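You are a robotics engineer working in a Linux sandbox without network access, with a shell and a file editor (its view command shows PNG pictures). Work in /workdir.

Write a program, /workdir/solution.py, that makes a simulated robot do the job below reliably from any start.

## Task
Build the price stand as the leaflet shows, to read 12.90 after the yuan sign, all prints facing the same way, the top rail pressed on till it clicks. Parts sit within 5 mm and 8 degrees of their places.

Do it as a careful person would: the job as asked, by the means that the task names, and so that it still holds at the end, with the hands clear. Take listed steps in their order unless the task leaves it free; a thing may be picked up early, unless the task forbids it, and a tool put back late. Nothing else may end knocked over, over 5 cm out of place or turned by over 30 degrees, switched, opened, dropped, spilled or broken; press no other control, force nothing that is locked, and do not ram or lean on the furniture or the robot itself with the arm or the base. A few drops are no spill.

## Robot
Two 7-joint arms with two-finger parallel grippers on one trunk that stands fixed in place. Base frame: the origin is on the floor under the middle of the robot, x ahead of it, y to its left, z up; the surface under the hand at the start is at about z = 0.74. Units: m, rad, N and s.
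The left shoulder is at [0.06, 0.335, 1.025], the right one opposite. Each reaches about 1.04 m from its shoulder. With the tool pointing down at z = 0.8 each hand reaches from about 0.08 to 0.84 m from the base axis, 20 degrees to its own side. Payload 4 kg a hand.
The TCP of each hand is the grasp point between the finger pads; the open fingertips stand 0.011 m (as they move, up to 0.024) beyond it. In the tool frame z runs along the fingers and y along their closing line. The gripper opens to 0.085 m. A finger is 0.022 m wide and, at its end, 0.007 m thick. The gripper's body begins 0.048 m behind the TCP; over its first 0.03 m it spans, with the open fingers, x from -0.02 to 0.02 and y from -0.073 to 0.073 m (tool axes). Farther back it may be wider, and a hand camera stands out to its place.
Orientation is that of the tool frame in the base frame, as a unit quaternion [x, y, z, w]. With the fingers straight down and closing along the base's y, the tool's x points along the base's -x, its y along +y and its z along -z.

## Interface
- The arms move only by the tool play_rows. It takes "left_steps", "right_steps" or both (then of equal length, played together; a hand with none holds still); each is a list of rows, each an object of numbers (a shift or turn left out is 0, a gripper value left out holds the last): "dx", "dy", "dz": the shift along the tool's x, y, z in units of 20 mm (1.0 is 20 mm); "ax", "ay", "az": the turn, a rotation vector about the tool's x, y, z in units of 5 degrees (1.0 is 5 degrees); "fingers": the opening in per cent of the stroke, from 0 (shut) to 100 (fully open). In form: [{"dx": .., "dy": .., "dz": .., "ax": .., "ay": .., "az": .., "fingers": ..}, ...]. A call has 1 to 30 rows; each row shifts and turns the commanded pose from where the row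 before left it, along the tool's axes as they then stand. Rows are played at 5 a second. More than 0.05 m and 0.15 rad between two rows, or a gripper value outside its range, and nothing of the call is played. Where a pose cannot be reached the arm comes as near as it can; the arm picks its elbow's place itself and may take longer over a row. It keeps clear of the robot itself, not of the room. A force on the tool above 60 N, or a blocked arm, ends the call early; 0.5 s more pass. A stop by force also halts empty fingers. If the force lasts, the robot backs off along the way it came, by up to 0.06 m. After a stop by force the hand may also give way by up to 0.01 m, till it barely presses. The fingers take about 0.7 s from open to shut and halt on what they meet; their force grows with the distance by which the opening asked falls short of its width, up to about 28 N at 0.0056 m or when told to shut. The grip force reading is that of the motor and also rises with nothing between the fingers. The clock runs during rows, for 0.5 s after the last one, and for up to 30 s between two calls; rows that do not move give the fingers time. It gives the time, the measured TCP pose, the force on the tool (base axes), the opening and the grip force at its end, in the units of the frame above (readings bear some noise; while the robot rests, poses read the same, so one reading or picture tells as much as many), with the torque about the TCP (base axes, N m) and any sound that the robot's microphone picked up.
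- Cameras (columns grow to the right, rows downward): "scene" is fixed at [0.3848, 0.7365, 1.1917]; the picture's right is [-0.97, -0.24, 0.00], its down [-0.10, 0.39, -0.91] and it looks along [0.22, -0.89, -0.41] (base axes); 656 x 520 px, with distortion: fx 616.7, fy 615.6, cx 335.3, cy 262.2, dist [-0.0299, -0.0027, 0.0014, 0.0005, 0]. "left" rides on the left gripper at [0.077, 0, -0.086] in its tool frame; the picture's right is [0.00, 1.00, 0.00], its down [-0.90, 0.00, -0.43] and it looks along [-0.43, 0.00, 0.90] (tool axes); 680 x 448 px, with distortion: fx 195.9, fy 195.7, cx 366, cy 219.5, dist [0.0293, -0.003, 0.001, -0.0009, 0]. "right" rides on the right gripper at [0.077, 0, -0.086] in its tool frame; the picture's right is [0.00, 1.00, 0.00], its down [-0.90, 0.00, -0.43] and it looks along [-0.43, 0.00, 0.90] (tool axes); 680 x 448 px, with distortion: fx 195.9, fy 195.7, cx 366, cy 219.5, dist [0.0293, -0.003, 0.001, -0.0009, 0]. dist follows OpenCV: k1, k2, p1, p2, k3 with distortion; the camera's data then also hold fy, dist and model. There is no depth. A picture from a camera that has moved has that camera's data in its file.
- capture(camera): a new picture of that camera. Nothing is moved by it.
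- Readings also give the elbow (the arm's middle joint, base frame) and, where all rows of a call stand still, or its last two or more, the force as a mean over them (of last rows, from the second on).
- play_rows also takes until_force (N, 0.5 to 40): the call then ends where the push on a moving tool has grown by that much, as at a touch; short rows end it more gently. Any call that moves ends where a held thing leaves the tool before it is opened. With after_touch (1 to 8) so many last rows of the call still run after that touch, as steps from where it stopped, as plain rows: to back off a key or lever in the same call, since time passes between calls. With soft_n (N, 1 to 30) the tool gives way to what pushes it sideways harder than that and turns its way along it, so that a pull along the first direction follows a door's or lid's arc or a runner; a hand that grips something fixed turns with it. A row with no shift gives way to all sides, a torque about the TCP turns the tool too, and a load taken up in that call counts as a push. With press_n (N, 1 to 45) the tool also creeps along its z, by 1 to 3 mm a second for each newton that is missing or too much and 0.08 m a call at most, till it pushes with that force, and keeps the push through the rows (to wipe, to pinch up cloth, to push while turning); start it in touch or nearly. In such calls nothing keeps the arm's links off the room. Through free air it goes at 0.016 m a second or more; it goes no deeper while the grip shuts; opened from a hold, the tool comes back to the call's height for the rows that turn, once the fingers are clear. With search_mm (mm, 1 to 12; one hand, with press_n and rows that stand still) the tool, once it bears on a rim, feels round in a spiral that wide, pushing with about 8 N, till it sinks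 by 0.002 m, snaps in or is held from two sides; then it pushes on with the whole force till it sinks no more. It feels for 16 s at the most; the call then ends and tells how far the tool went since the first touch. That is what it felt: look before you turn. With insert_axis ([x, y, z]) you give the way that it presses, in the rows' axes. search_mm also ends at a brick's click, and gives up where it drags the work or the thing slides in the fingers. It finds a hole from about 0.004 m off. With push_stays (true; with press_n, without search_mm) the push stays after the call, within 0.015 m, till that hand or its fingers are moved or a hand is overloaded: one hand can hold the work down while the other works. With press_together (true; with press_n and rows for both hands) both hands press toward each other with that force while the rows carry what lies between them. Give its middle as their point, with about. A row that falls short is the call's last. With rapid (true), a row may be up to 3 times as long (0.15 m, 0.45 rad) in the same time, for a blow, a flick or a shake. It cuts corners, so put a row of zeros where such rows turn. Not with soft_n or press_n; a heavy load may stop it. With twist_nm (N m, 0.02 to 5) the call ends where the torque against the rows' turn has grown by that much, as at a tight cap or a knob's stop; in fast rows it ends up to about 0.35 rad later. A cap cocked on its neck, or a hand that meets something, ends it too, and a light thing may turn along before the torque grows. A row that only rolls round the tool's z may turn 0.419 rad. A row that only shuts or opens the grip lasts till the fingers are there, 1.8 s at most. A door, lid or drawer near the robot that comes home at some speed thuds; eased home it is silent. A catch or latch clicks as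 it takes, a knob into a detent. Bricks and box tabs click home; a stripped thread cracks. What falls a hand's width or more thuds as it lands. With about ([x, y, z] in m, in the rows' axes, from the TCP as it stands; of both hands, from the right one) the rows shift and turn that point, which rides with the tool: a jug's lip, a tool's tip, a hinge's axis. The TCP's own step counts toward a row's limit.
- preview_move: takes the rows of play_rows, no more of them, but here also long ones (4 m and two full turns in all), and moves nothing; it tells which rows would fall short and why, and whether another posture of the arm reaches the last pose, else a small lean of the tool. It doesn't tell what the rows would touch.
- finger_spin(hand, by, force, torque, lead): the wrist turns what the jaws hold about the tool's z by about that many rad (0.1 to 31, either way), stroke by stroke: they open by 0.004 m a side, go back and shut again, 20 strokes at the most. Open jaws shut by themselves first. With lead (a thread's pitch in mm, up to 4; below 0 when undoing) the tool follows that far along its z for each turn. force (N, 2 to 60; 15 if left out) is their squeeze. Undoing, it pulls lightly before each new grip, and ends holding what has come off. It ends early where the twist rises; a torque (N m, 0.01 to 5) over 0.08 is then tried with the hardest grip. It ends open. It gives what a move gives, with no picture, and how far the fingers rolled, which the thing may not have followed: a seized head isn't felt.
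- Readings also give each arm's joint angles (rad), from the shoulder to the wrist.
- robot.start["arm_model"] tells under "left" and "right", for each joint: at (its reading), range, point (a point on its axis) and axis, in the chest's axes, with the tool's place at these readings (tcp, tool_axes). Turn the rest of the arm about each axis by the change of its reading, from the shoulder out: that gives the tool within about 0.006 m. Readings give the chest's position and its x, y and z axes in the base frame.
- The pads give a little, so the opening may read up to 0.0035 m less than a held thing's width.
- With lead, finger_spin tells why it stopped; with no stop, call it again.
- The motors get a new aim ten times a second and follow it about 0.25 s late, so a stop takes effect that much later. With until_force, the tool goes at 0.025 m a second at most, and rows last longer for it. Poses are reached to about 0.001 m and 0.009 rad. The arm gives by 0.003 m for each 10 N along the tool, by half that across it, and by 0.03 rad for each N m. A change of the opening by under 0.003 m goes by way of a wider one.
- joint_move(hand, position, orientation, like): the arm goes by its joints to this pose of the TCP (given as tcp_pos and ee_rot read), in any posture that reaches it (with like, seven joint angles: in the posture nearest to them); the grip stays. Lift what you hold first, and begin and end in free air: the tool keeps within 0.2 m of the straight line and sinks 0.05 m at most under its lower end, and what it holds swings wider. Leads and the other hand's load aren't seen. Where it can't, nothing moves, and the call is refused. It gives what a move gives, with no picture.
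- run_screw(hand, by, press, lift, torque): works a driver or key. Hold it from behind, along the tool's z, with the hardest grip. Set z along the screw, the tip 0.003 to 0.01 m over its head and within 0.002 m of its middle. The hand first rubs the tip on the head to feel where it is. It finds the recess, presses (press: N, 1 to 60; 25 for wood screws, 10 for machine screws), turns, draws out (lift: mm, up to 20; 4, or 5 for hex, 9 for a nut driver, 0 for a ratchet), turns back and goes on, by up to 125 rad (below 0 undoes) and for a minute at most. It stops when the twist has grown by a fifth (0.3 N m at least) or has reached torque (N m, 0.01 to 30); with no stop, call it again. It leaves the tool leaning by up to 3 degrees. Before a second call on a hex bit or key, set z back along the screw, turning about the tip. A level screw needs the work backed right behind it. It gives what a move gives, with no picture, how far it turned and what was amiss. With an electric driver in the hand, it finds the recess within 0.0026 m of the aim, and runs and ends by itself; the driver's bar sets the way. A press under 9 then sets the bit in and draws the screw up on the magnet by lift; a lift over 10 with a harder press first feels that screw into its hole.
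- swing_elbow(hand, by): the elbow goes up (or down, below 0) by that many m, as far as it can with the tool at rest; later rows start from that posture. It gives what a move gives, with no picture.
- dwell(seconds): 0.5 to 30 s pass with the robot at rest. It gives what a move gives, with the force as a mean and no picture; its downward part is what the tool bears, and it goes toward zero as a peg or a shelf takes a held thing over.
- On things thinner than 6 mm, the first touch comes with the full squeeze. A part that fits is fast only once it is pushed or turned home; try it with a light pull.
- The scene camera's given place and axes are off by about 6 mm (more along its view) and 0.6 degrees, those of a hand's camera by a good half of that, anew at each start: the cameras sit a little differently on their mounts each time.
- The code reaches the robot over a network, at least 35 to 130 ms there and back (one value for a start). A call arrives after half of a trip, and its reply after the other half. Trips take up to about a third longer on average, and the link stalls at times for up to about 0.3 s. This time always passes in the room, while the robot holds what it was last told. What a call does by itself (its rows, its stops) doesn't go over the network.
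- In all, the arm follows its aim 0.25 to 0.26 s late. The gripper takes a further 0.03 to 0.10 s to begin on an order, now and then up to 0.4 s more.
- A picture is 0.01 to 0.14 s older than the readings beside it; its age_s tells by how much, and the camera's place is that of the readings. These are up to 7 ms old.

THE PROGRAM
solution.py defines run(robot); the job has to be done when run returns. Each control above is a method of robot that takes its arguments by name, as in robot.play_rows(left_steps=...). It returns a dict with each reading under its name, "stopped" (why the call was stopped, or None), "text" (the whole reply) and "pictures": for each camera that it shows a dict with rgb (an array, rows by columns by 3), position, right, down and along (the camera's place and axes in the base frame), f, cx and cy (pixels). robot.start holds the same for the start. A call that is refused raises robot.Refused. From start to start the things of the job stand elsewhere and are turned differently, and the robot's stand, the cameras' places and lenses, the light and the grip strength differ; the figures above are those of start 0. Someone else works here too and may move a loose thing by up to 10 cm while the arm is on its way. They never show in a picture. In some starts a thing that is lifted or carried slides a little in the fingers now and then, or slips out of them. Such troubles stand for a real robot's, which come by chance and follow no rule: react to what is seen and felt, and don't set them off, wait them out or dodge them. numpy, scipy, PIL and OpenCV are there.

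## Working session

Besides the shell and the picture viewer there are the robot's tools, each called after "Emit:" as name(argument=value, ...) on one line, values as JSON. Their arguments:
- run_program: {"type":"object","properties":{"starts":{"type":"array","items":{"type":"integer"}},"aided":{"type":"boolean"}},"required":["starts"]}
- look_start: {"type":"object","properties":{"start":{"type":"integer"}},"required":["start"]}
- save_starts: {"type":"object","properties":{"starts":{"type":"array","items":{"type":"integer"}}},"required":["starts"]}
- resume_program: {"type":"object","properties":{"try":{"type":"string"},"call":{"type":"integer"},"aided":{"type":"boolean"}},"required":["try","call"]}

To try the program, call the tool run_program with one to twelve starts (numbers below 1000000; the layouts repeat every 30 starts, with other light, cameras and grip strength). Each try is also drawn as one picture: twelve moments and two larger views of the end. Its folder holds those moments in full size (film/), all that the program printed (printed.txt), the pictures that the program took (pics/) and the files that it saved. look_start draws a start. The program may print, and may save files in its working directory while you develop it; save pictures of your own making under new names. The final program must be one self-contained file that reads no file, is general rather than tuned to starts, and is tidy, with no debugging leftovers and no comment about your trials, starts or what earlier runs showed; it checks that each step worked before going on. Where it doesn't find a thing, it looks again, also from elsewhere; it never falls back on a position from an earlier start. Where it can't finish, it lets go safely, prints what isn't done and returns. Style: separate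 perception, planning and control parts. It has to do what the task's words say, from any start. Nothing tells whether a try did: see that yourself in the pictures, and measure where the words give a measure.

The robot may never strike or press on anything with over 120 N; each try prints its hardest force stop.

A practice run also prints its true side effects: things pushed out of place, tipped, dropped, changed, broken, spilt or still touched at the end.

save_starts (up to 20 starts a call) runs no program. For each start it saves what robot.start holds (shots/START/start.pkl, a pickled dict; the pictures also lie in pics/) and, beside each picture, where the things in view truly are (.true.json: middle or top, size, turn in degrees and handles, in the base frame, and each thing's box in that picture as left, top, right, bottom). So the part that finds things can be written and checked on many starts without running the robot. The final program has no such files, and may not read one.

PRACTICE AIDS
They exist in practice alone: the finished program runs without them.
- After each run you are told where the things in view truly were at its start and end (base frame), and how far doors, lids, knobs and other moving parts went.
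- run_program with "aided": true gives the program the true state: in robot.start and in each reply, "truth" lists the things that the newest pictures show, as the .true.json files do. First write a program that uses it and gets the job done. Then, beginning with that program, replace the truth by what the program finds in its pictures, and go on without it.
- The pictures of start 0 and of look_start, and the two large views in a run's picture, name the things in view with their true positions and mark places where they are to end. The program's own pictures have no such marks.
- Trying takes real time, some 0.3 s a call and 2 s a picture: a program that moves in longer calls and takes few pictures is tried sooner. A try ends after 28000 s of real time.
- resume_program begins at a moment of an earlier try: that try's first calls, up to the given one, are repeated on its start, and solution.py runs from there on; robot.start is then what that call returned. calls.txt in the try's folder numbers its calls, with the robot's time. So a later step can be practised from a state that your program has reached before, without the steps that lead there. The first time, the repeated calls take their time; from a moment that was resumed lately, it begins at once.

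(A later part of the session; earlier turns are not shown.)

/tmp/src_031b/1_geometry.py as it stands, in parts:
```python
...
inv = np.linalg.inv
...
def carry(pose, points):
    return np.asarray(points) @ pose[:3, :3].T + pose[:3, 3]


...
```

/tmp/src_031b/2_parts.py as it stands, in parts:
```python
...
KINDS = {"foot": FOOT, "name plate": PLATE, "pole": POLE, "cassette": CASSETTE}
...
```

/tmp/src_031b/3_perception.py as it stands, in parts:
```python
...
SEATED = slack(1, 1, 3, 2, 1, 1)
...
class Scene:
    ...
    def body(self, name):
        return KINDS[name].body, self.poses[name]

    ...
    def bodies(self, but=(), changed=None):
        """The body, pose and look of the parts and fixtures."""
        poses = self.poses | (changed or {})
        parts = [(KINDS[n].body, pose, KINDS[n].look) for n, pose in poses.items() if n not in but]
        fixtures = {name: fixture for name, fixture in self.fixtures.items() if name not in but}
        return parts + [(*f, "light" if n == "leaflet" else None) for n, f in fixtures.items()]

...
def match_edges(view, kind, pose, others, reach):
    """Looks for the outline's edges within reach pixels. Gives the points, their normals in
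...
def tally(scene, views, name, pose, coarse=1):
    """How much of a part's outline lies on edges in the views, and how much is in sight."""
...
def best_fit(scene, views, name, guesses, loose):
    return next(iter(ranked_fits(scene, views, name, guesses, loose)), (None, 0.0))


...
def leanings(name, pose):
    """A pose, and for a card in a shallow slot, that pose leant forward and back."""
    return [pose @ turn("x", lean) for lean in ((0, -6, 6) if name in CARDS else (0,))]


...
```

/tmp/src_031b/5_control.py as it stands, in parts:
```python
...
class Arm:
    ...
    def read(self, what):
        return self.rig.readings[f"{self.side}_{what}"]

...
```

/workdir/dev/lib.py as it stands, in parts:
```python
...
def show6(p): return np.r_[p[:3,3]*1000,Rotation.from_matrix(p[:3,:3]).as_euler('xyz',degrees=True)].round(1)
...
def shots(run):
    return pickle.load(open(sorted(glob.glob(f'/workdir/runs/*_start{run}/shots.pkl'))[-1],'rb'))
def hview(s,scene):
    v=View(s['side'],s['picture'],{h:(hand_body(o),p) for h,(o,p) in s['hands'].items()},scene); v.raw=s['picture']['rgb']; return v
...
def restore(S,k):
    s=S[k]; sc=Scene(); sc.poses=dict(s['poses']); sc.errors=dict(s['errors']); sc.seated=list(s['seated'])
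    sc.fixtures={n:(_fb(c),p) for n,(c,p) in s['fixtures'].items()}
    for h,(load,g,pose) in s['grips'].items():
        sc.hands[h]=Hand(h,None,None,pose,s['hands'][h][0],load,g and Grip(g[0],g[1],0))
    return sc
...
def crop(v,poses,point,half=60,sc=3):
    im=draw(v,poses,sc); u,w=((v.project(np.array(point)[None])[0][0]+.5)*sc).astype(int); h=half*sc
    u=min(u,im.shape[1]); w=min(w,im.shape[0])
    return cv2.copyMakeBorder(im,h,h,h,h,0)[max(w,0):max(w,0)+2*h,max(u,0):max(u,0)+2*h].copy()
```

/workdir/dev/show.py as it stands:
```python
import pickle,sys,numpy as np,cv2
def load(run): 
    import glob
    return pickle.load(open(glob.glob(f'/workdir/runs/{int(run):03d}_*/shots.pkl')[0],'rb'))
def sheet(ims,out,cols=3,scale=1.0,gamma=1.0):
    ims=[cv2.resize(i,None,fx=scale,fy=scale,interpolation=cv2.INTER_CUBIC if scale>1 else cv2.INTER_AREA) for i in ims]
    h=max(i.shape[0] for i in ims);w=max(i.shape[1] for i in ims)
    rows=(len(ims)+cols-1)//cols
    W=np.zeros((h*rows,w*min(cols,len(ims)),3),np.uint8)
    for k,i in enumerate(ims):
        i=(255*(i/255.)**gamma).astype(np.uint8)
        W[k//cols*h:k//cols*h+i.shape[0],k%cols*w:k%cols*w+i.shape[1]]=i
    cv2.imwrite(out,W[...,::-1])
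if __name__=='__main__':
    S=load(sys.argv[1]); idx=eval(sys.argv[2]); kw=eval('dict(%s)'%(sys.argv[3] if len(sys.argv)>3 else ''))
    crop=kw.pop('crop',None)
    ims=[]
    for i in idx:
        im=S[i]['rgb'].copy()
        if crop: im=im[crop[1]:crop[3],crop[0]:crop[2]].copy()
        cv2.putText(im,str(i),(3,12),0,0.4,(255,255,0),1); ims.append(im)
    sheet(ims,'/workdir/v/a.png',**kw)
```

```bash
cd /workdir && sed -n 286,312p runs/031_start458/log.txt | cut -c1-260; echo; sed -n 209,295p runs/031_start450/log.txt | cut -c1-240
```

```text
 480.2  do_step  star
 480.2    take_hold  star
 487.8      go left [632. 114. 995. -42.   0. -90.] j67 [ 75. -74.] ey 0.3186
 491.9      go right [ 754. -247.  855.    0.    2.   90.] j67 [ 91. -93.] ey -0.2666
 491.9      confirm star [97] sup 0.64 moved (-0.3 -0.7 0.0|-0.0 -0.0 0.4) 
 491.9      close_on right star grasp(right w4 o24 (0.0 0.0 68.3|180.0 0.0 0.0))
 493.1        . play_ right {'until_force': 8} [ 752.  -246.3  844.3] 0.0242 [0.1, -0.2, 0.6]  []
 496.0        . play_ right {'until_force': 5} [ 751.5 -246.2  814.7] 0.0242 [-0.1, -0.6, 0.6]  []
 497.1        . play_ right {} [ 752.  -246.3  814.8] 0.0038 [1.7, 0.9, -0.2]  []
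 498.5    insert  right
 502.3      go right [ 476.   20. 1024.    0.   -1.  107.] j67 [  82. -108.] ey -0.1614
 502.3      confirm foot [98, 99] sup 0.72 moved (1.4 -0.8 0.7|0.0 0.0 0.1) 
 502.3      confirm top rail [98, 99] sup 0.67 moved (-1.2 0.6 -0.0|-0.5 -0.2 -0.1) 
 502.3      load star [98, 99] sup 0.12 slid (0.0 0.0 0.0|0.0 0.0 0.0)  off seat (-0.3 -0.0 35.3|0.4 -0.1 -0.2)
 502.3      SETBACK the star doesn't sit in the fingers as it did
 511.8    set_down  right 
 519.5      go left [ 360.  370. 1000.    0.   -0.   90.] j67 [64. 96.] ey 0.3415
 522.5      . play_ right {} [439.8 -44.2 998.3] 0.0 [1.4, -1.5, 0.1]  ['heard: thud', 'stopped in row 4 (right hand): the held thing left the tool; the commanded pose is now the measured one']
 522.5      go FAILED right (490.0 -260.0 858.3|180.0 0.0 -73.1) at (439.8 -44.2 998.3|-179.6 -0.3 -73.4) [0.829, 0.436, 0.269, 1.468, -0.11, 1.246, -1.831]
 522.5      SETBACK the star left the fingers
 524.1    . dwell right {} [439.1 -41.2 999. ] 0.0 [0.3, -0.6, 0.7]  ['heard: thud, thud, thud']
 524.1    find_again  star
 526.1      go right [299. -89. 908.   0.   0. 120.] j67 [  47. -101.] ey -0.2461
 530.1      go right [ 341.   64.  908.   -0.    0. -150.] j67 [ 59. -31.] ey -0.1704
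 534.0      go right [544.  -6. 939.  36.  21. 150.] j67 [ 79. -36.] ey -0.2891
 534.0      survey  False
 542.8        go right [ 360. -370. 1000.   -0.   -0.  -90.] j67 [64. 95.] ey -0.3451

 379.6  do_step  tile 9
 379.6    take_hold  tile 9
 386.0      go right [ 551. -241.  856.    0.   -0.  -90.] j67 [53. 69.] ey -0.3384
 386.0      confirm tile 9 [76] sup 0.52 moved (-0.9 -0.4 0.0|-0.0 -0.0 0.3) 
 386.0      close_on right tile 9 grasp(right w5 o25 (0.0 0.0 69.3|180.0 0.0 180.0))
 387.1        . play_ right {'until_force': 8} [ 550.9 -241.   846.2] 0.0249 [0.0, 0.1, 0.1]  []
 392.8        . play_ right {'until_force': 5} [ 550.6 -240.1  815.3] 0.0249 [0.4, -0.2, 0.1]  []
 393.9        . play_ right {} [ 550.5 -240.1  815.1] 0.0047 [-0.7, 0.2, 0.0]  []
 396.9    find_again  tile 9
 397.9      . play_ right {} [ 550.7 -239.7  845.9] 0.0002 [0.9, -0.5, 1.4]  ['stopped in row 1 (right hand): the held thing left the tool; the commanded pose is now the measured one']
 397.9      go FAILED right (407.0 -271.5 907.9|180.0 0.0 90.0) at (550.7 -239.7 845.9|179.9 -0.1 90.5) [-0.01, 0.689, -0.309, 1.602, 0.25, 0.888, 1.189]
 400.7      go right [ 407. -271.  908.   -0.    0.  -90.] j67 [48. 71.] ey -0.3542
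 403.5      go right [ 695. -271.  908.   -0.    0.  -90.] j67 [78. 78.] ey -0.3433
 409.1      go left [ 551. -138.  918.  -42.    0.  -90.] j67 [ 50. -81.] ey 0.1782
 409.1      study  tile 9 (552.0 -241.7 745.8|-1.3 0.4 89.6)
 412.9        go right [ 639. -291.  828.   -0.    0.  -90.] j67 [59. 76.] ey -0.3609
 415.0        go right [ 500. -328.  828.   -0.   -0.  -60.] j67 [43. 98.] ey -0.4074
 420.1        go right [ 502. -340.  803.   15.    0.  180.] j67 [42. 26.] ey -0.3999
 420.1    take_hold  tile 9
 424.6      go left [604.  -1. 910. -26.  15. -60.] j67 [  87. -125.] ey 0.1887
 428.2      go right [ 550. -241.  856.    0.    0.  -90.] j67 [53. 69.] ey -0.3392
 428.2      confirm tile 9 [83] sup 0.52 moved (-0.9 0.2 0.0|-0.0 -0.0 0.8) 
 428.2      close_on right tile 9 grasp(right w5 o25 (0.0 0.0 69.3|180.0 0.0 180.0))
 429.3        . play_ right {'until_force': 8} [ 549.9 -238.9  845.3] 0.0249 [0.0, -0.8, 0.2]  []
 435.2        . play_ right {'until_force': 5} [ 550.7 -240.1  815.4] 0.0249 [1.1, 0.6, -0.1]  []
 436.3        . play_ right {} [ 550.4 -240.1  815.3] 0.0054 [-0.5, -0.3, -0.4]  []
 437.7    insert  right
 442.0      go right [ 456. -119.  989.   -1.   -0.  -85.] j67 [69. 57.] ey -0.2959
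 442.0      confirm foot [84, 85] sup 0.78 moved (0.3 0.3 0.3|0.0 0.0 -0.1) 
 442.0      confirm cassette [84, 85] sup 0.82 moved (-0.6 0.4 -0.2|-0.2 0.0 -0.2) 
 442.0      load tile 9 [84, 85] sup 0.75 slid (1.1 -0.1 -0.7|-0.1 -0.1 -0.2)  off seat (0.4 -1.2 65.2|-0.0 0.3 0.3)
 446.1      . play_ right {'until_force': 8} [ 457.  -119.1  969.9] 0.0048 [0.3, 0.6, 0.0]  []
 448.0      confirm foot [86, 87] sup 0.78 moved (-0.0 0.1 0.1|0.0 0.0 0.0) 
 448.0      confirm cassette [86, 87] sup 0.85 moved (-0.2 0.2 -0.0|0.2 0.0 -0.0) 
 448.0      load tile 9 [86, 87] sup 0.75 slid (-0.3 -0.2 -0.4|0.1 0.2 0.0)  off seat (-0.1 -0.7 46.7|-0.1 0.4 -0.2)
 450.1      . play_ right {'until_force': 4} [ 457.  -118.   959.8] 0.0048 [-0.5, -0.2, 0.4]  []
 454.6      . play_ right {'press_n': 5.0} [ 458.  -118.2  926.3] 0.0048 [0.3, -0.4, 4.0]  []
 457.2      check_seat tile 9 [88, 89] sup 0.61 off seat (1.3 -0.0 -1.6|0.7 1.0 0.4) home 
 457.2  do_step  tile 0
 457.2    take_hold  tile 0
 460.7      go right [ 626. -242.  856.    0.    0.  -90.] j67 [61. 71.] ey -0.3364
 460.7      confirm tile 0 [90] sup 0.57 moved (-0.9 -0.6 0.0|-0.0 -0.0 0.5) 
 460.7      close_on right tile 0 grasp(right w5 o25 (0.0 0.0 69.3|180.0 0.0 180.0))
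 461.8        . play_ right {'until_force': 8} [ 626.1 -241.1  845. ] 0.0249 [-0.3, 0.1, 0.4]  []
 465.3        . play_ right {'until_force': 5} [ 626.3 -241.   815.4] 0.0249 [0.2, -1.6, 0.1]  []
 466.5        . play_ right {} [ 626.3 -240.7  815.4] 0.005 [-2.9, -0.7, 0.9]  []
 468.4    . play_ right {} [ 626.9 -240.3  845.9] 0.0001 [-0.3, 0.2, 0.6]  ['stopped in row 4 (right hand): the held thing left the tool; the commanded pose is now the measured one']
 469.9    find_again  tile 0
 471.0      . play_ right {} [ 626.7 -240.3  845.7] 0.0001 [0.5, -0.3, 0.6]  ['stopped in row 1 (right hand): the held thing left the tool; the commanded pose is now the measured one']
 471.0      go FAILED right (482.9 -272.1 907.9|180.0 0.0 90.0) at (626.7 -240.3 845.7|180.0 0.0 90.4) [-0.005, 0.836, -0.312, 1.295, 0.265, 1.051, 1.236]
 473.8      go right [ 483. -272.  908.   -0.    0.  -90.] j67 [54. 71.] ey -0.3597
 476.4      go right [ 671. -381.  908.   -0.    0. -150.] j67 [74. 33.] ey -0.3722
 478.7      go left [ 731. -132.  905.  -26.  -15.  -60.] j67 [  59. -133.] ey 0.1138
 478.7      study  tile 0 (625.2 -242.4 745.8|0.4 -0.2 90.4)
 482.6        go right [ 591. -331.  839.    0.   15.  180.] j67 [77.  1.] ey -0.3254
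 482.6        NO WAY right [ 576. -154.  828.    0.    0.  180.]
 492.4        go left [ 360.  370. 1000.    0.   -0.   90.] j67 [64. 98.] ey 0.3398
 494.1        go right [ 576. -154.  828.    0.    0.  180.] j67 [ 53. -17.] ey -0.2298
 499.3        go right [ 566. -169.  839.   13.   -8.   60.] j67 [ 43. -98.] ey -0.2197
 499.3    take_hold  tile 0
 510.0      go left [604.  -1. 911. -26.  15. -60.] j67 [  88. -125.] ey 0.1846
 518.6      go right [ 626. -242.  856.   -0.    1.  -90.] j67 [64. 70.] ey -0.3455
 518.6      confirm tile 0 [97] sup 0.69 moved (0.1 0.4 -0.0|0.0 0.0 0.2) 
 518.6      close_on right tile 0 grasp(right w5 o25 (0.0 0.0 69.3|180.0 0.0 180.0))
 519.7        . play_ right {'until_force': 8} [ 626.4 -241.6  845.9] 0.0248 [0.4, -0.3, -0.1]  []
 521.7        . play_ right {'until_force': 5} [ 625.7 -241.8  814.9] 0.0248 [-0.6, -0.7, -0.4]  []
 522.9        . play_ right {} [ 625.7 -241.8  814.9] 0.0046 [-0.7, -0.6, -0.2]  []
 524.2    insert  right
 528.0      go right [ 461. -159.  990.   -1.   -0.  -85.] j67 [69. 60.] ey -0.3185
 528.0      confirm foot [98, 99] sup 0.79 moved (-0.0 0.2 0.0|0.0 0.0 0.1) 
 528.0      confirm cassette [98, 99] sup 0.84 moved (0.3 -0.0 0.1|-0.0 0.4 -0.1) 
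 528.0      load tile 0 [98, 99] sup 0.74 slid (0.6 -0.0 1.9|0.0 0.3 -0.1)  off seat (-0.6 -0.9 68.8|-0.3 -0.1 0.0)
 532.1      . play_ right {'until_force': 8} [ 461.2 -161.   967. ] 0.0046 [0.1, -0.6, -1.0]  []
 533.1      confirm foot [100, 101] sup 0.81 moved (0.1 -0.1 -0.1|0.0 0.0 -0.0) 
 533.1      confirm cassette [100, 101] sup 0.84 moved (-0.1 0.1 0.0|0.0 0.0 -0.0) 
 533.1      load tile 0 [100, 101] sup 0.64 slid (0.2 -0.1 -0.3|-0.0 0.1 -0.1)  off seat (-0.1 -0.3 46.5|-0.3 -0.1 -0.0)
 535.0      . play_ right {'until_force': 4} [ 461.  -159.9  957.7] 0.0046 [0.2, -1.0, -1.1]  []
 539.6      . play_ right {'press_n': 5.0} [ 461.9 -160.5  919.8] 0.0046 [-0.3, -2.5, 5.7]  []
 542.2      check_seat tile 0 [102, 103] sup 0.32
 542.2      SETBACK the tile 0 isn't to be seen in its seat
 544.0    find_again  tile 0
 545.9      go right [ 606. -194.  908.   -0.    0.  -90.] j67 [68. 65.] ey -0.3189
 548.7      go right [ 318. -194.  908.   -0.    0.  -90.] j67 [45. 54.] ey -0.3317
 553.9      go right [ 380. -301.  892.   13.    8.  150.] j67 [ 53. -14.] ey -0.3497
 553.9      study  tile 0 (461.4 -163.2 851.2|0.5 0.2 -85.5)
 558.3        go right [ 374. -112.  933.   -0.    0. -150.] j67 [ 54. -11.] ey -0.2826
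 561.8        go right [ 360. -165.  933.    0.    0.  120.] j67 [ 52. -88.] ey -0.2846
```

```bash
cd /workdir && cat > /tmp/a.py <<'E'
exec(open('/workdir/dev/lib.py').read())
S=shots(458); ims=[]
for k in (97,98,99):
    sc=restore(S,k); p=S[k]['poses'].get('star'); v=hview(S[k],sc); m=carry(p,KINDS['star'].body.middle)
    im=cv2.resize(crop(v,{'star':p},m,130,3),(500,500),interpolation=cv2.INTER_AREA); ims.append(im)
S=shots(450)
for k in (100,101,102,103,107,108):
    sc=restore(S,k); p=S[k]['poses'].get('tile 0'); v=hview(S[k],sc)
    if p is None: p=S[102]['poses']['tile 0']
    m=carry(p,KINDS['tile 0'].body.middle); print(k,tally(sc,[v],'tile 0',p))
    im=cv2.resize(crop(v,{'tile 0':p},m,70,4),(500,500),interpolation=cv2.INTER_AREA); ims.append(im)
sheet(ims,'/workdir/v/a.png',3,1)
E
python3 /tmp/a.py; sed -n 295,325p runs/031_start450/log.txt | cut -c1-200;  sed -n 455,482p runs/031_start450/log.txt | cut -c1-240
```

```text
100 (np.float64(15.90110923623181), np.float32(33.666245))
101 (np.float64(36.928282418382636), np.float32(40.358612))
102 (np.float64(0.15365397868735253), np.float32(32.755905))
103 (np.float64(3.488182238923612), np.float32(15.139016))
107 (np.float64(2.8671650557763533), np.float32(16.638512))
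108 (np.float64(12.646571308685061), np.float32(15.0))
 561.8        go right [ 360. -165.  933.    0.    0.  120.] j67 [ 52. -88.] ey -0.2846
 561.8        NO WAY right [524. -83. 931.   8.  13. 120.]
 571.0        go left [ 360.  370. 1000.    0.   -0.   90.] j67 [64. 98.] ey 0.3359
 573.0        go right [524. -83. 931.   8.  13. 120.] j67 [ 79. -78.] ey -0.2302
 573.0        way round tile 0 [107, 108, 109] (457.3 -163.3 852.0|-3.4 0.1 -84.8) lead 0.0 sup 0.56
 573.0      survey  False
 580.5        go right [ 360. -370. 1000.   -0.   -0.  -90.] j67 [64. 96.] ey -0.3422
 584.2        go left [500. 200. 950.   8. -29.  15.] j67 [35. 97.] ey 0.2984
 585.8        go left [630. 170. 950.   5. -19.  15.] j67 [ 52. 124.] ey 0.2966
 589.2        go left [600. 120. 950.   0.  -0.  90.] j67 [74. 65.] ey 0.2544
 592.7        go left [520. 200. 950.  -0. -10. 180.] j67 [ 49. -13.] ey 0.2654
 597.2        go left [470.  80. 950. -25.   0.  90.] j67 [48. 83.] ey 0.3295
 600.0        go left [ 360.  370. 1000.    0.   -0.   90.] j67 [64. 97.] ey 0.3417
 604.2        go right [ 500. -200.  950.   -8.  -29.  -15.] j67 [39. 90.] ey -0.3223
 605.8        go right [ 630. -170.  950.   -5.  -19.  -15.] j67 [ 56. 116.] ey -0.3309
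 609.2        go right [ 600. -120.  950.   -0.   -0.  -90.] j67 [75. 58.] ey -0.283
 613.3        go right [ 520. -200.  950.    0.  -10. -180.] j67 [ 50. -20.] ey -0.2917
 617.7        go right [470. -80. 950.  25.   0. -90.] j67 [46. 71.] ey -0.3713
 617.7      survey  True
 624.4        go right [ 360. -370. 1000.   -0.   -0.  -90.] j67 [64. 95.] ey -0.3503
 628.4        go left [400. 150. 970.   6. -24.  15.] j67 [47. 92.] ey 0.3186
 631.0        go left [620. 280. 950.  17. -10.  60.] j67 [65. 87.] ey 0.3089
 634.8        go left [400. 300. 970.   0.   0. 120.] j67 [60. 53.] ey 0.343
 636.4        go left [ 360.  370. 1000.    0.   -0.   90.] j67 [64. 98.] ey 0.3382
 639.7        go right [ 400. -150.  970.   -6.  -24.  -15.] j67 [51. 86.] ey -0.3353
 642.3        go right [ 620. -280.  950.  -17.  -10.  -60.] j67 [70. 81.] ey -0.3435
 645.2        go right [ 400. -300.  970.   -0.    0. -120.] j67 [59. 46.] ey -0.3671
 645.2      SETBACK the tile 0 isn't to be seen
 652.0    find_again  tile 0
 653.8      go right [ 318. -194.  908.   -0.    0.  -90.] j67 [46. 48.] ey -0.3481
 656.4      go right [ 571. -262.  908.   -0.    0. -120.] j67 [63. 38.] ey -0.3705
1049.3      SETBACK the tile 0 isn't to be seen
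1057.2    SETBACK tile 0: the tile 0 isn't to be seen
1057.2  find_again  tile 0
1059.0    go right [ 318. -194.  908.   -0.    0.  -90.] j67 [46. 49.] ey -0.3434
1061.7    go right [ 571. -262.  908.   -0.    0. -120.] j67 [62. 40.] ey -0.3633
1065.1    go right [566. -54. 905. -26. -15. -60.] j67 [81. 57.] ey -0.1607
1065.1    study  tile 0 (461.0 -162.3 852.7|-2.8 -1.6 -84.5)
1069.3      go right [ 374. -211.  935.   -0.    0.  -90.] j67 [52. 58.] ey -0.3498
1075.6      go right [ 361. -188.  927.   30.    0.  120.] j67 [ 48. -31.] ey -0.3544
1081.0      go right [ 382.  -98.  932.  -13.    8. -150.] j67 [ 75. -22.] ey -0.2404
1081.0      way round tile 0 [217, 218, 219] (463.3 -166.5 850.3|0.1 -3.1 -88.5) lead 0.7 sup 0.68
1081.0  do_step  tile 0
1081.0    take_hold  tile 0
1092.1      go left [604.  -1. 910. -26.  15. -60.] j67 [  84. -130.] ey 0.2224
1094.8      go right [ 463. -161.  960.   -3.   -0.  -89.] j67 [67. 49.] ey -0.3342
1094.8      confirm tile 0 [220] sup 0.52 moved (0.2 -1.7 0.0|0.0 0.0 -0.6) 
1094.8      close_on right tile 0 grasp(right w5 o25 (0.0 0.0 69.3|180.0 0.0 180.0))
1095.9        . play_ right {'until_force': 8} [ 461.9 -160.9  948.8] 0.0249 [-0.1, -0.3, -0.4]  []
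1098.8        . play_ right {'until_force': 5} [ 461.9 -163.6  919.2] 0.0249 [0.8, -0.2, 0.0]  []
1100.0        . play_ right {} [ 461.1 -163.6  919.3] 0.0052 [-2.3, -0.9, 0.6]  []
1101.4    insert  right
1104.5      go right [ 461. -161.  989.   -1.    0.  -85.] j67 [70. 55.] ey -0.3484
1104.5      confirm foot [221, 222] sup 0.78 moved (0.1 -0.3 0.1|0.0 0.0 -0.1) 
1104.5      confirm cassette [221, 222] sup 0.18 moved (0.2 0.2 -0.0|-0.9 0.1 1.6) 
1104.5      SETBACK the cassette isn't where it was
1107.8    find_again  cassette
1110.8      go right [ 360. -370. 1000.   -0.   -0.  -90.] j67 [64. 94.] ey -0.3506
1113.0      go left [598. -78. 911. -15.   0. -90.] j67 [  69. -115.] ey 0.1522
```

View /workdir/v/a.png

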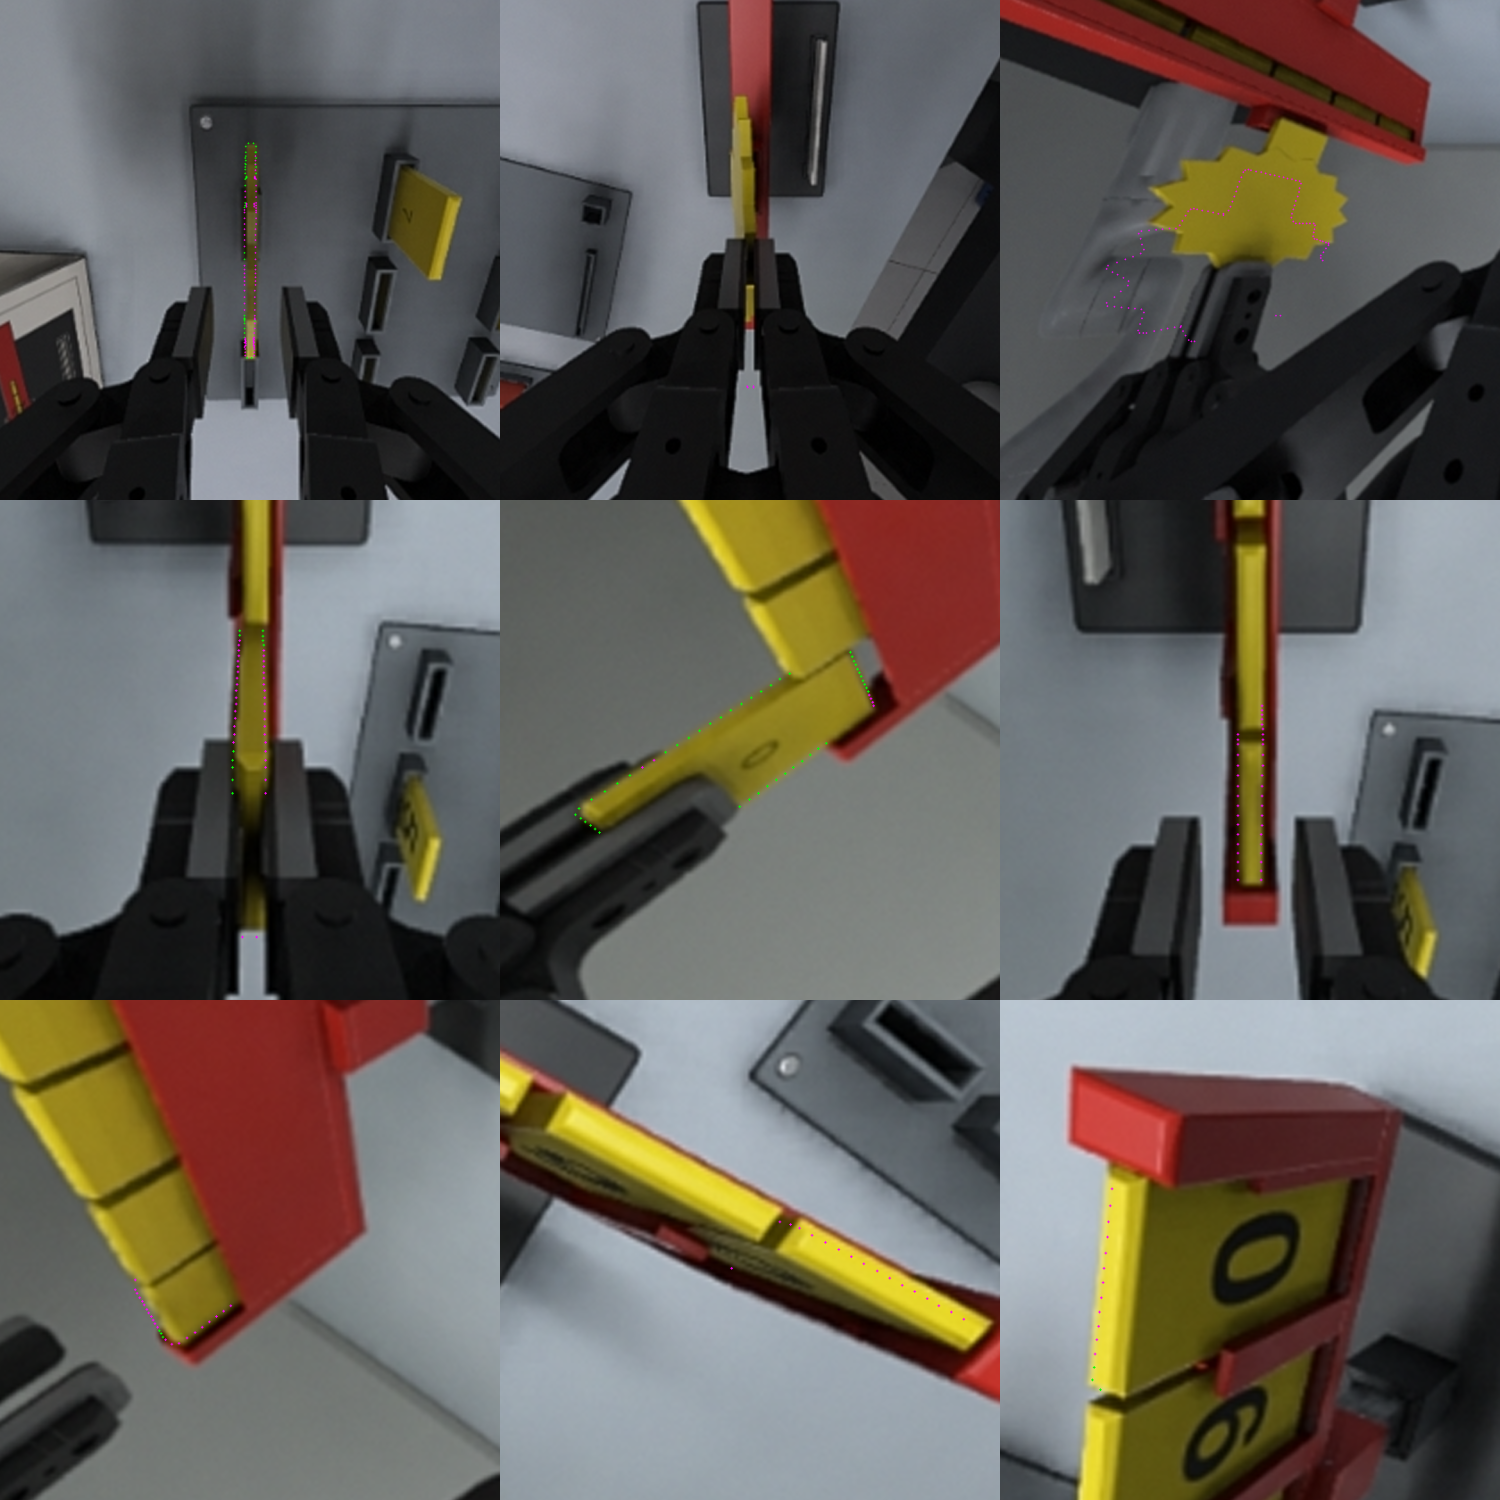

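```bash
cd /workdir && cat dev/lib.py | head -60; grep -n "check_seat" runs/03[01]_start*/log.txt runs/029*/log.txt runs/025*/log.txt | grep tile | awk '{for(i=1;i<=NF;i++) if($i=="sup") print $(i+1), $1,$4,$5,$6,$7,$8}' | sort -n | head -30
```

```text
import glob,sys,pickle,time
sys.path.insert(0,'/workdir/dev')
for _f in sorted(glob.glob('/workdir/src/[1-9]_*.py')): exec(compile(open(_f).read(),_f,'exec'))
from show import sheet
np.set_printoptions(suppress=True,linewidth=200,precision=4)
TRUE={'price stand foot':'foot','square pole':'pole','figure cassette':'cassette','yuan sign tile':'tile yuan','figure one tile':'tile 1','figure two tile':'tile 2','figure nine tile':'tile 9','figure nought tile':'tile 0','sale star':'star','name plate':'name plate','top rail':'top rail','figure five tile':'tile 5','figure seven tile':'tile 7'}
def tpose(t): return shift(t['centre'][0],t['centre'][1],t['foot_top_z'][0])@turn('z',t['yaw'])
def camT(s):
    U,_,V=np.linalg.svd(np.c_[s['right'],s['down'],s['along']]); return frame(U@V,s['position'])
def mkview(s,scene,given=False):
    r=s['read']; hands={h:(hand_body(r[h+'_gripper_width']),frame(Rotation.from_quat(r[h+'_ee_rot']).as_matrix(),r[h+'_tcp_pos'])) for h in SIDE}
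    if given: hands[s['cam']]=(hands[s['cam']][0],camT(s)@inv(MOUNT))
    v=View(s['cam'],s,hands,scene); v.raw=s['rgb']; return v
def draw(v,poses,sc=2,edges=True,rows=448):
    im=cv2.resize(v.raw[:rows],None,fx=sc,fy=sc,interpolation=cv2.INTER_CUBIC)
    for n,p in poses.items():
        n=n.split('#')[0]
        P,N,o,w=match_edges(v,KINDS[n],p,v.scene.bodies(but=[n]),2)
        for q,e in zip(((v.project(P)[0]+.5)*sc-.5).round().astype(int),o): cv2.circle(im,tuple(map(int,q)),0 if sc<2 else 1,(0,255,0) if abs(e)<.8 else (255,0,255),-1)
    return im
def show6(p): return np.r_[p[:3,3]*1000,Rotation.from_matrix(p[:3,:3]).as_euler('xyz',degrees=True)].round(1)
def calibrated(run):
    import os
    S=pickle.load(open(f'/workdir/runs/015_start{run}/shots.pkl','rb'))
    T={TRUE[t['name']]:tpose(t) for s in S[:14] for t in s['truth'] if t['name'] in TRUE}
    scene=Scene(); V=[mkview(s,scene,True) for s in S if s['cam']!='scene']; scene.poses=dict(T); scene.fixtures=[(b,T[n],'grey') for n,b in HOLDERS.items()]
    f=f'/workdir/dev/cal{run}.pkl'
    if not os.path.exists(f):
        scene.poses|=fit(scene,V[:7 if run=='120' else 14],{n:(p,STANDING*(.02 if n not in ('foot','top rail') else 1)) for n,p in T.items() if n not in('pole','name plate','star')},(10,8,6,4,3,2,2),True)
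        pickle.dump((scene.errors,scene.poses),open(f,'wb'))
    scene.errors,scene.poses=pickle.load(open(f,'rb'))
    return S,scene,V
def ortho(v,M,plane,lim,res=.2,off=0.,bodies=()):
    a=np.arange(lim[0],lim[1],res);b=np.arange(lim[3],lim[2],-res);A,B=np.meshgrid(a,b);O=A*0+off
    P=np.stack({'xy':(A,B,O),'xz':(A,O,B),'yz':(O,A,B)}[plane],-1)/1000
    im=cv2.remap(v.raw,v.project(carry(M,P))[0].astype(np.float32),None,cv2.INTER_CUBIC)
    k={'xy':2,'xz':1,'yz':0}[plane]; e=carry(inv(M),v.pose[:3,3])*1000
    for body in bodies:
        q=body.points*1000; q=e+(q-e)*((off-e[k])/(q[:,k]-e[k]))[:,None]; q=np.delete(q,k,1)
        for x,y in q: cv2.circle(im,(int((x-lim[0])/res),int((lim[3]-y)/res)),1,(0,255,255),-1)
    return im
def shots(run):
    return pickle.load(open(sorted(glob.glob(f'/workdir/runs/*_start{run}/shots.pkl'))[-1],'rb'))
def hview(s,scene):
    v=View(s['side'],s['picture'],{h:(hand_body(o),p) for h,(o,p) in s['hands'].items()},scene); v.raw=s['picture']['rgb']; return v
def truths(S): return {n:tpose(t) for s in S for n,t in s['truth'].items() if n}
SURVEYS=[210,223,222,219,220,224,212,232,213,217,237,239]
def restore(S,k):
    s=S[k]; sc=Scene(); sc.poses=dict(s['poses']); sc.errors=dict(s['errors']); sc.seated=list(s['seated'])
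    sc.fixtures={n:(_fb(c),p) for n,(c,p) in s['fixtures'].items()}
    for h,(load,g,pose) in s['grips'].items():
        sc.hands[h]=Hand(h,None,None,pose,s['hands'][h][0],load,g and Grip(g[0],g[1],0))
    return sc
_FB={}
def _fb(c):
    if c.tobytes() not in _FB: _FB[c.tobytes()]=Body(c,.03)
    return _FB[c.tobytes()]
def crop(v,poses,point,half=60,sc=3):
    im=draw(v,poses,sc); u,w=((v.project(np.array(point)[None])[0][0]+.5)*sc).astype(int); h=half*sc
    u=min(u,im.shape[1]); w=min(w,im.shape[0])
0.31 runs/031_start452/log.txt:149: tile yuan [47, 48] sup
0.32 runs/031_start450/log.txt:287: tile 0 [102, 103] sup
0.36 runs/025_start434/log.txt:205: tile 0 [80, 81] sup
0.40 runs/029_start441/log.txt:216: tile 0 [74, 75] sup
0.44 runs/025_start431/log.txt:121: tile yuan [42, 43] sup
0.44 runs/031_start453/log.txt:239: tile 9 [74, 75] sup
0.46 runs/031_start454/log.txt:240: tile 0 [81, 82] sup
0.48 runs/031_start453/log.txt:263: tile 0 [83, 84] sup
0.49 runs/025_start434/log.txt:187: tile 9 [73, 74] sup
0.52 runs/025_start432/log.txt:286: tile 0 [106, 107] sup
0.52 runs/031_start458/log.txt:259: tile 0 [86, 87] sup
0.53 runs/029_start445/log.txt:158: tile 1 [53, 54] sup
0.54 runs/029_start440/log.txt:337: tile 2 [112, 113] sup
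0.55 runs/025_start433/log.txt:203: tile 0 [80, 81] sup
0.55 runs/029_start441/log.txt:168: tile 2 [56, 57] sup
0.55 runs/029_start447/log.txt:224: tile 0 [76, 77] sup
0.55 runs/031_start456/log.txt:123: tile yuan [42, 43] sup
0.55 runs/031_start458/log.txt:239: tile 9 [79, 80] sup
0.56 runs/025_start437/log.txt:201: tile 0 [76, 77] sup
0.56 runs/029_start441/log.txt:188: tile 9 [63, 64] sup
0.57 runs/025_start431/log.txt:142: tile 1 [51, 52] sup
0.57 runs/025_start437/log.txt:123: tile yuan [44, 45] sup
0.59 runs/025_start431/log.txt:163: tile 2 [60, 61] sup
0.59 runs/029_start440/log.txt:309: tile 1 [101, 102] sup
0.59 runs/029_start440/log.txt:378: tile 0 [126, 127] sup
0.59 runs/031_start450/log.txt:208: tile 2 [74, 75] sup
0.59 runs/031_start452/log.txt:260: tile 0 [91, 92] sup
0.59 runs/031_start457/log.txt:224: tile 0 [76, 77] sup
0.60 runs/025_start438/log.txt:118: tile yuan [42, 43] sup
0.60 runs/029_start466/log.txt:211: tile 0 [68, 69] sup
```

```bash
cd /workdir && sed -n 1,210p src/2_parts.py
```

```text
# ======================================================================================
# The parts and the hands
#
# A part's axes: x to the reader's right, y to the back, z up; the origin is under its middle.
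# ======================================================================================

TABLE = 0.74
RACK = TABLE + 6 * MM
STROKE = 85 * MM
SIDE = {"left": 1, "right": -1}
MOUNT = shift(0.077, 0, -0.086) @ turn("y", -25.47) @ turn("z", 90)


def finger_reach(opening):
    """How far the fingertips stand beyond the TCP."""
    return (11 + 13.3 * np.sqrt(max(0.0, 1 - (opening / STROKE) ** 2))) * MM


def hand_body(opening):
    return _hand_body(round(opening / MM))


@lru_cache(None)
def _hand_body(opening):
    half, tip = opening / 2, finger_reach(opening * MM) / MM
    solids = [
        box(-38, 38, -38, 38, -140, -62),
        box(40, 100, -25, 25, -125, -70),
        box(-60, -38, -15, 15, -150, -100),
        box(-48, 80, -48, 48, -200, -140),
        box(-48, 48, -48, 48, -330, -200),
    ]
    finger = [
        (11, half, half + 7.5, tip - 12, tip),
        (11, half, half + 14, tip - 38, tip - 12),
        (20, half, half + 30, tip - 58, tip - 36),
        (20, min(half, 15), half + 45, tip - 75, tip - 50),
        (20, 15, 64 + half / 4, -100, tip - 75),
    ]
    for (x, y0, y1, z0, z1), side in itertools.product(finger, (1, -1)):
        solids.append(box(-x, x, side * y0, side * y1, z0, z1))
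    return Body(solids, spacing=6 * MM)


@dataclass(frozen=True, eq=False)
class Grip:
    pose: np.ndarray  # of the tool, in the part's axes
    width: float
    cost: float
    seats: bool = True  # whether the part can be put in its seat with it
    shallow: bool = False  # whether the fingertips have to go down to what the part lies on


def grips(tips, toward, closing, width, lean=0, cost=0.0, **traits):
    """The two grips with the fingertips at a point of the part (mm), which differ in the
    camera's side. The fingers point toward a direction, leant round the closing axis."""
    z = Rotation.from_rotvec(closing * np.radians(lean)).apply(toward)
    back = shift(z=-finger_reach(width * MM))
    poses = [frame(np.c_[np.cross(y, z), y, z], np.array(tips) * MM) for y in (closing, -closing)]
    return [Grip(pose @ back, width * MM, cost, **traits) for pose in poses]


def pinches(handle, closings, cost=0.0):
    """Makeshift grips on a box (mm) of a part that lies anyhow: from all sides, at several
    places and with several leans."""
    low, high = np.reshape(handle, (3, 2)).T
    middle, size, found = (low + high) / 2, high - low, []
    for closing, toward in itertools.product(closings, (X, Y, Z, -X, -Y, -Z)):
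        along = np.cross(closing, toward)
        if not along.any():
            continue
        deep, scope = size @ abs(toward), max(size @ abs(along) / 2 - 9, 0)
        count = 2 * min(round(scope / 14), 3) + 1
        offsets = np.linspace(-scope, scope, count) if scope > 7 else [0]
        for offset, lean in itertools.product(offsets, (0, 20, -20, 40, -40)):
            depth = min(deep - 0.7, 19) - 11 * np.sin(np.radians(abs(lean)))
            tips = middle + along * offset + toward * (depth - deep / 2)
            price = cost + 1 + abs(lean) / 25 + abs(offset) / 40
            traits = {"seats": False, "shallow": deep < 8}
            found += grips(tips, toward, closing, size @ closing, lean, price, **traits)
    return found


class Print:
    """Pen strokes (mm) on a face, whose normal is the -y of its pose."""

    def __init__(self, face, area, strokes, pen, look, contrast):
        x0, x1, z0, z1 = area
        step = pen / 3
        grid = np.mgrid[x0:x1:step, z0:z1:step].reshape(2, -1).T
        away = np.full(len(grid), np.inf)
        for stroke in map(np.array, strokes):
            for a, b in zip(stroke, stroke[1:]):
                share = np.clip((grid - a) @ (b - a) / dot(b - a, b - a), 0, 1)
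                away = np.minimum(away, norm(grid - a - share[:, None] * (b - a), axis=1))
        self.ink = contrast * np.clip(1.25 - 1.5 * away / pen, 0, 1)
        self.points = carry(face, np.insert(grid, 1, 0, axis=1) * MM)
        self.normal, self.look = -face[:3, 1], look


def arc(x, z, wide, high, start=0, end=360):
    angles = np.radians(np.linspace(start, end, 13))
    return list(zip(x + wide * np.cos(angles), z + high * np.sin(angles)))


FIGURES = {
    "yuan": [[(-7.5, 12), (0, -1), (7.5, 12)], [(0, -1), (0, -11)]]
    + [[(-6.5, z), (6.5, z)] for z in (-1.2, -6.8)],
    "0": [arc(0, 0, 6.5, 11)],
    "1": [[(-6, 7), (1.2, 11.5), (1.2, -10.7)], [(-6, -10.7), (7.5, -10.7)]],
    "2": [arc(-3, 5.5, 6.2, 5.5, 165, -35) + [(-9.5, -10.7), (4.5, -10.7)], [(11, -13), (13, -13)]],
    "5": [[(6, 11), (-5.3, 11), (-6, 1)], arc(0, -4, 6.8, 7, 140, -160)],
    "7": [[(-6.5, 11), (7, 11), (0, -1), (-2.5, -11.5)]],
    "9": [arc(0, 4, 6.5, 7), arc(0, 0, 6.8, 11, 20, -145)],
}


def tile_prints(figure):
    """The large figure on a tile's front and the small one on its back."""
    large = FIGURES[figure]
    small = [np.array(stroke) * 0.33 for stroke in large]
    front = shift(0, -2.5 * MM, 31.5 * MM)
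    back = shift(0, 2.5 * MM, 31 * MM) @ turn("z", 180)
    return (
        Print(front, (-14, 14.5, -14, 15), large, 4.0, "light", -0.6),
        Print(back, (-13, 13, -14, 14), small, 2.4, "light", -0.2),
    )


def cassette_body():
    solids = [
        box(-12.5, 12.5, -12.5, 12.5, 0, 29),
        box(-98.3, 98.3, -6.3, 7, 29, 36.5),
        box(-98.3, 98.3, 3.3, 7, 36.5, 78.5),
        box(-108.4, -98.3, -6.3, 6.3, 29, 99),
        box(98.3, 108.4, -6.3, 6.3, 29, 99),
    ]
    for x in (-60, -20, 20, 60):
        solids.append(box(x - 5, x + 5, -6.3, -3.3, 36.5, 78.5))
        solids.append(box(x - 1.5, x + 1.5, -3.3, 3.3, 36.5, 78.5))
    return Body(solids)


def star_body():
    def rim(step, share):
        angle = step * np.pi / 14
        return share * 50 * np.cos(angle), 46 + share * 31 * np.sin(angle)

    points = [[(0, 46), rim(k - 1, 0.82), rim(k, 1), rim(k + 1, 0.82)] for k in range(0, 28, 2)]
    return Body([prism(point, -2, 2) for point in points] + [box(-15, 15, -2, 2, 0, 27)])


FACE_UP = turn("x", -90)


@dataclass(frozen=True, eq=False)
class Kind:
    body: Body
    look: str
    grips: list
    prints: tuple = ()
    twins: tuple = (EYE,)  # turns that leave the part the same
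    floors: tuple = (RACK,)  # on which it may stand at first
    bevel: float = 0.5 * MM
    depth: float = 0.0  # how far it goes into its seat
    push: float = 5.0  # the force that seats it
    waist: float = None  # the height of the middle of its bulk, if not that of the whole
    trust: float = 0.0  # that it keeps its left and right, where the print hardly tells
    rests: tuple = (EYE, FACE_UP, turn("y", 90))  # how it may be turned after a fall


def turned_over(height):
    """No turn, and the half turns round each axis through the point at some height."""
    return (EYE, *(about(height * Z, turn(axis, 180)) for axis in "zyx"))


FOOT_SLOT = [[(-60, -42), (60, -42)]]
FOOT_SOCKET = [[(-5, 12), (-5, 7), (5, 7), (5, 17), (-5, 17), (-5, 12), (5, 12)]]

FOOT = Kind(
    body=Body(
        [
            box(-90, 90, -60, 60, 0, 18),
            box(-14, 14, -2, 26, 18, 52),
            box(-66, 66, -48.5, -35.5, 18, 26),
        ]
    ),
    look="dark",
    grips=[
        grip
        for closing, lean in itertools.product((X, Y), (0, 15, -15, 30, -30))
        for grip in grips((0, 12, 23 + abs(lean) / 6), -Z, closing, 28, lean, abs(lean) / 30)
    ],
    prints=(
        Print(shift(z=24 * MM) @ FACE_UP, (-55, 55, -58, -20), FOOT_SLOT, 10, "dark", 0.1),
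        Print(shift(z=52 * MM) @ FACE_UP, (-12, 12.1, 0, 24.1), FOOT_SOCKET, 5, "dark", 0.2),
    ),
    floors=(TABLE,),
    bevel=2.7 * MM,
    trust=1.0,
)
PLATE = Kind(
    body=Body([box(-60, 60, -2, 2, 0, 36)]),
    look="light",
    grips=[grip for x in (0, -25, 25) for grip in grips((x, 0, 15), -Z, Y, 4, cost=abs(x) / 25)]
    + pinches((-60, 60, -2, 2, 0, 36), (Y, Z)),
    prints=(Print(shift(y=-2 * MM), (-54, 54, 10, 28), [[(-47, 18), (-24, 18)]], 16, "red", 0.3),),
    depth=8 * MM,
)
POLE = Kind(
```

```bash
cd /workdir && cat > /tmp/a.py <<'E'
exec(open('/workdir/dev/lib.py').read())
ims=[]
for st,n,ks in ((450,'tile 0',(102,103)),(452,'tile yuan',(47,48)),(434,'tile 0',(80,81)),(441,'tile 0',(74,75))):
    S=shots(st); sc=restore(S,ks[1]); V=[hview(S[k],sc) for k in ks]
    seat=sc.seat(n); p0=sc.poses[n]
    print(st,'held',show6(inv(seat)@p0))
    for g in [p0,*leanings(n,seat)]:
        p,s=best_fit(sc,V,n,[g],SEATED); print('  ',round(s,2),show6(inv(seat)@p),[np.round(tally(sc,[v],n,p),1) for v in V])
    p,s=best_fit(sc,V,n,[p0,seat],SEATED)
    for v in V:
        m=carry(p,[0,0,.05]); ims.append(cv2.resize(crop(v,{n:p},m,45,6),(400,400),interpolation=cv2.INTER_AREA))
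    P,N,o,w=match_edges(V[0],KINDS[n],p,sc.bodies(but=[n]),2); print(np.round(o,1)); 
sheet(ims,'/workdir/v/a.png',4,1)
E
python3 /tmp/a.py; sed -n 210,290p src/2_parts.py
```

```text
450 held [-0.   1.5 -0.8  0.3 -0.  -0.2]
   0.32 [ 0.5  1.8 -1.1 -1.7  0.3 -0.2] [array([ 4.2, 24.5]), array([11. , 14.4])]
   0.21 [ 0.3  0.7 -1.3 -2.4  0.2  0.2] [array([ 1.8, 28.9]), array([ 9.3, 14.5])]
[nan nan nan 3.3 3.3 3.2 3.2 3.2 3.1 2.8 2.7 2.5 2.3 2.3 2.2 2.1 nan nan nan nan nan 0.2 0.1 nan nan nan 0.  nan nan nan 0.1 nan nan nan nan 0.8 nan nan nan]
452 held [-0.9 -0.8 -0.9 -0.3 -0.1  0.2]
   0.31 [-1.5 -1.2 -2.5 -1.6 -0.4  0.6] [array([ 5.1, 16. ]), array([ 6.9, 14.8])]
   0.2 [-0.6 -0.7 -2.  -0.1 -0.4  0.4] [array([ 3.5, 19.7]), array([ 9.3, 35.2])]
[ 2.2  0.8  1.   0.   0.1  0.4  1.1  0.  -0.1  1.2  1.2  nan  nan  nan  nan  nan  nan  nan  nan  nan  1.5]
POLE = Kind(
    body=Body([box(-8, 8, -8, 8, 0, 85)]),
    look="light",
    grips=grips((0, 0, 50), -Z, Y, 16)
    + grips((0, 0, 66), -Z, Y, 16, cost=1)
    + grips((0, -1, 58), -Z, X, 16, lean=45, cost=1)
    + pinches((-8, 8, -8, 8, 0, 85), (X,)),
    twins=tuple(end @ turn("z", 90 * k) for end in turned_over(42.5 * MM)[::2] for k in range(4)),
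    depth=34 * MM,
    push=10.0,
    rests=(EYE, FACE_UP),
)
CASSETTE = Kind(
    body=cassette_body(),
    look="red",
    grips=grips((0, 5.2, 46), -Z, Y, 3.7)
    + grips((0, -9, 42), -Z, X, 50, lean=15, cost=1)
    + grips((0, -8, 45), -Z, X, 50, lean=25, cost=1.5)
    + grips((0, 1.5, 52), Y, X, 50, seats=False)
    + pinches((-12.5, 12.5, -12.5, 12.5, 0, 29), (X, Y))
    + pinches((-55, 55, -6.3, 7, 29, 78.5), (Z,), cost=1),
    prints=(
        Print(
            shift(y=-5 * MM),
            (-90, 90, 42, 74),
            [[(x, 36), (x, 80)] for x in (-60, -20, 20, 60)],
            pen=10,
            look="light",
            contrast=0.1,
        ),
    ),
    floors=(RACK + MM,),
    depth=28.5 * MM,
    push=10.0,
    waist=54 * MM,
)
RAIL = Kind(
    body=Body([box(-112, 112, -10, 10, 0, 11.5), box(-19, 19, -5.5, 5.5, 11.5, 24)]),
    look="red",
    grips=grips((0, 0, 2), -Z, Y, 20)
    + grips((0, 1, 17), -Z, X, 38, lean=25, cost=1)
    + grips((0, 1, 20), -Z, X, 38, lean=45, cost=1.5)
    + pinches((-70, 70, -10, 10, 0, 11.5), (Y, Z)),
    twins=(EYE, turn("z", 180)),
    floors=(TABLE, RACK),
    depth=7.5 * MM,
    push=15.0,
    waist=5.75 * MM,
)
STAR = Kind(
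    body=star_body(),
    look="vivid",
    grips=grips((0, 0, 44), -Z, Y, 4)
    + pinches((-15, 15, -2, 2, 0, 16), (X,))
    + pinches((-38, 38, -2, 2, 0, 70), (Y,), cost=0.5),
    prints=(Print(shift(y=-2 * MM), (-48, 49, 12, 76), [arc(0, 46, 31, 19)], 12, "red", 0.6),),
    depth=12 * MM,
    waist=46 * MM,
    rests=(FACE_UP, *(turn("y", roll) for roll in (0, 47, 110, 165, 180))),
)
TILE = Kind(
    body=Body([box(-18, 18, -2.5, 2.5, 0, 62)]),
    look="yellow",
    grips=grips((0, 0, 45), -Z, Y, 5)
    + grips((-2, 0, 48), -Z, Y, 5, lean=20, cost=0.5)
    + grips((2, 0, 48), -Z, Y, 5, lean=-20, cost=0.5)
    + pinches((-18, 18, -2.5, 2.5, 0, 62), (X, Y, Z)),
    depth=42 * MM,
)

PRICE = ("yuan", "1", "2", "9", "0")
TILES = {f"tile {figure}": replace(TILE, prints=tile_prints(figure)) for figure in FIGURES}
TILES["tile 0"] = replace(TILES["tile 0"], trust=2.5)
KINDS = {"foot": FOOT, "name plate": PLATE, "pole": POLE, "cassette": CASSETTE}
KINDS |= {"top rail": RAIL, "star": STAR, **TILES}

# The leaflet's steps: each part, the part that takes it, and its seat in that part's axes.
SEATS = {
    "name plate": ("foot", shift(0, -42 * MM, 18 * MM)),
    "pole": ("foot", shift(0, 12 * MM, 18 * MM)),
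    "cassette": ("pole", shift(z=56.5 * MM)),Traceback (most recent call last):
  File "/tmp/a.py", line 4, in <module>
    S=shots(st); sc=restore(S,ks[1]); V=[hview(S[k],sc) for k in ks]
                    ~~~~~~~^^^^^^^^^
  File "<string>", line 49, in restore
IndexError: list index out of range
```

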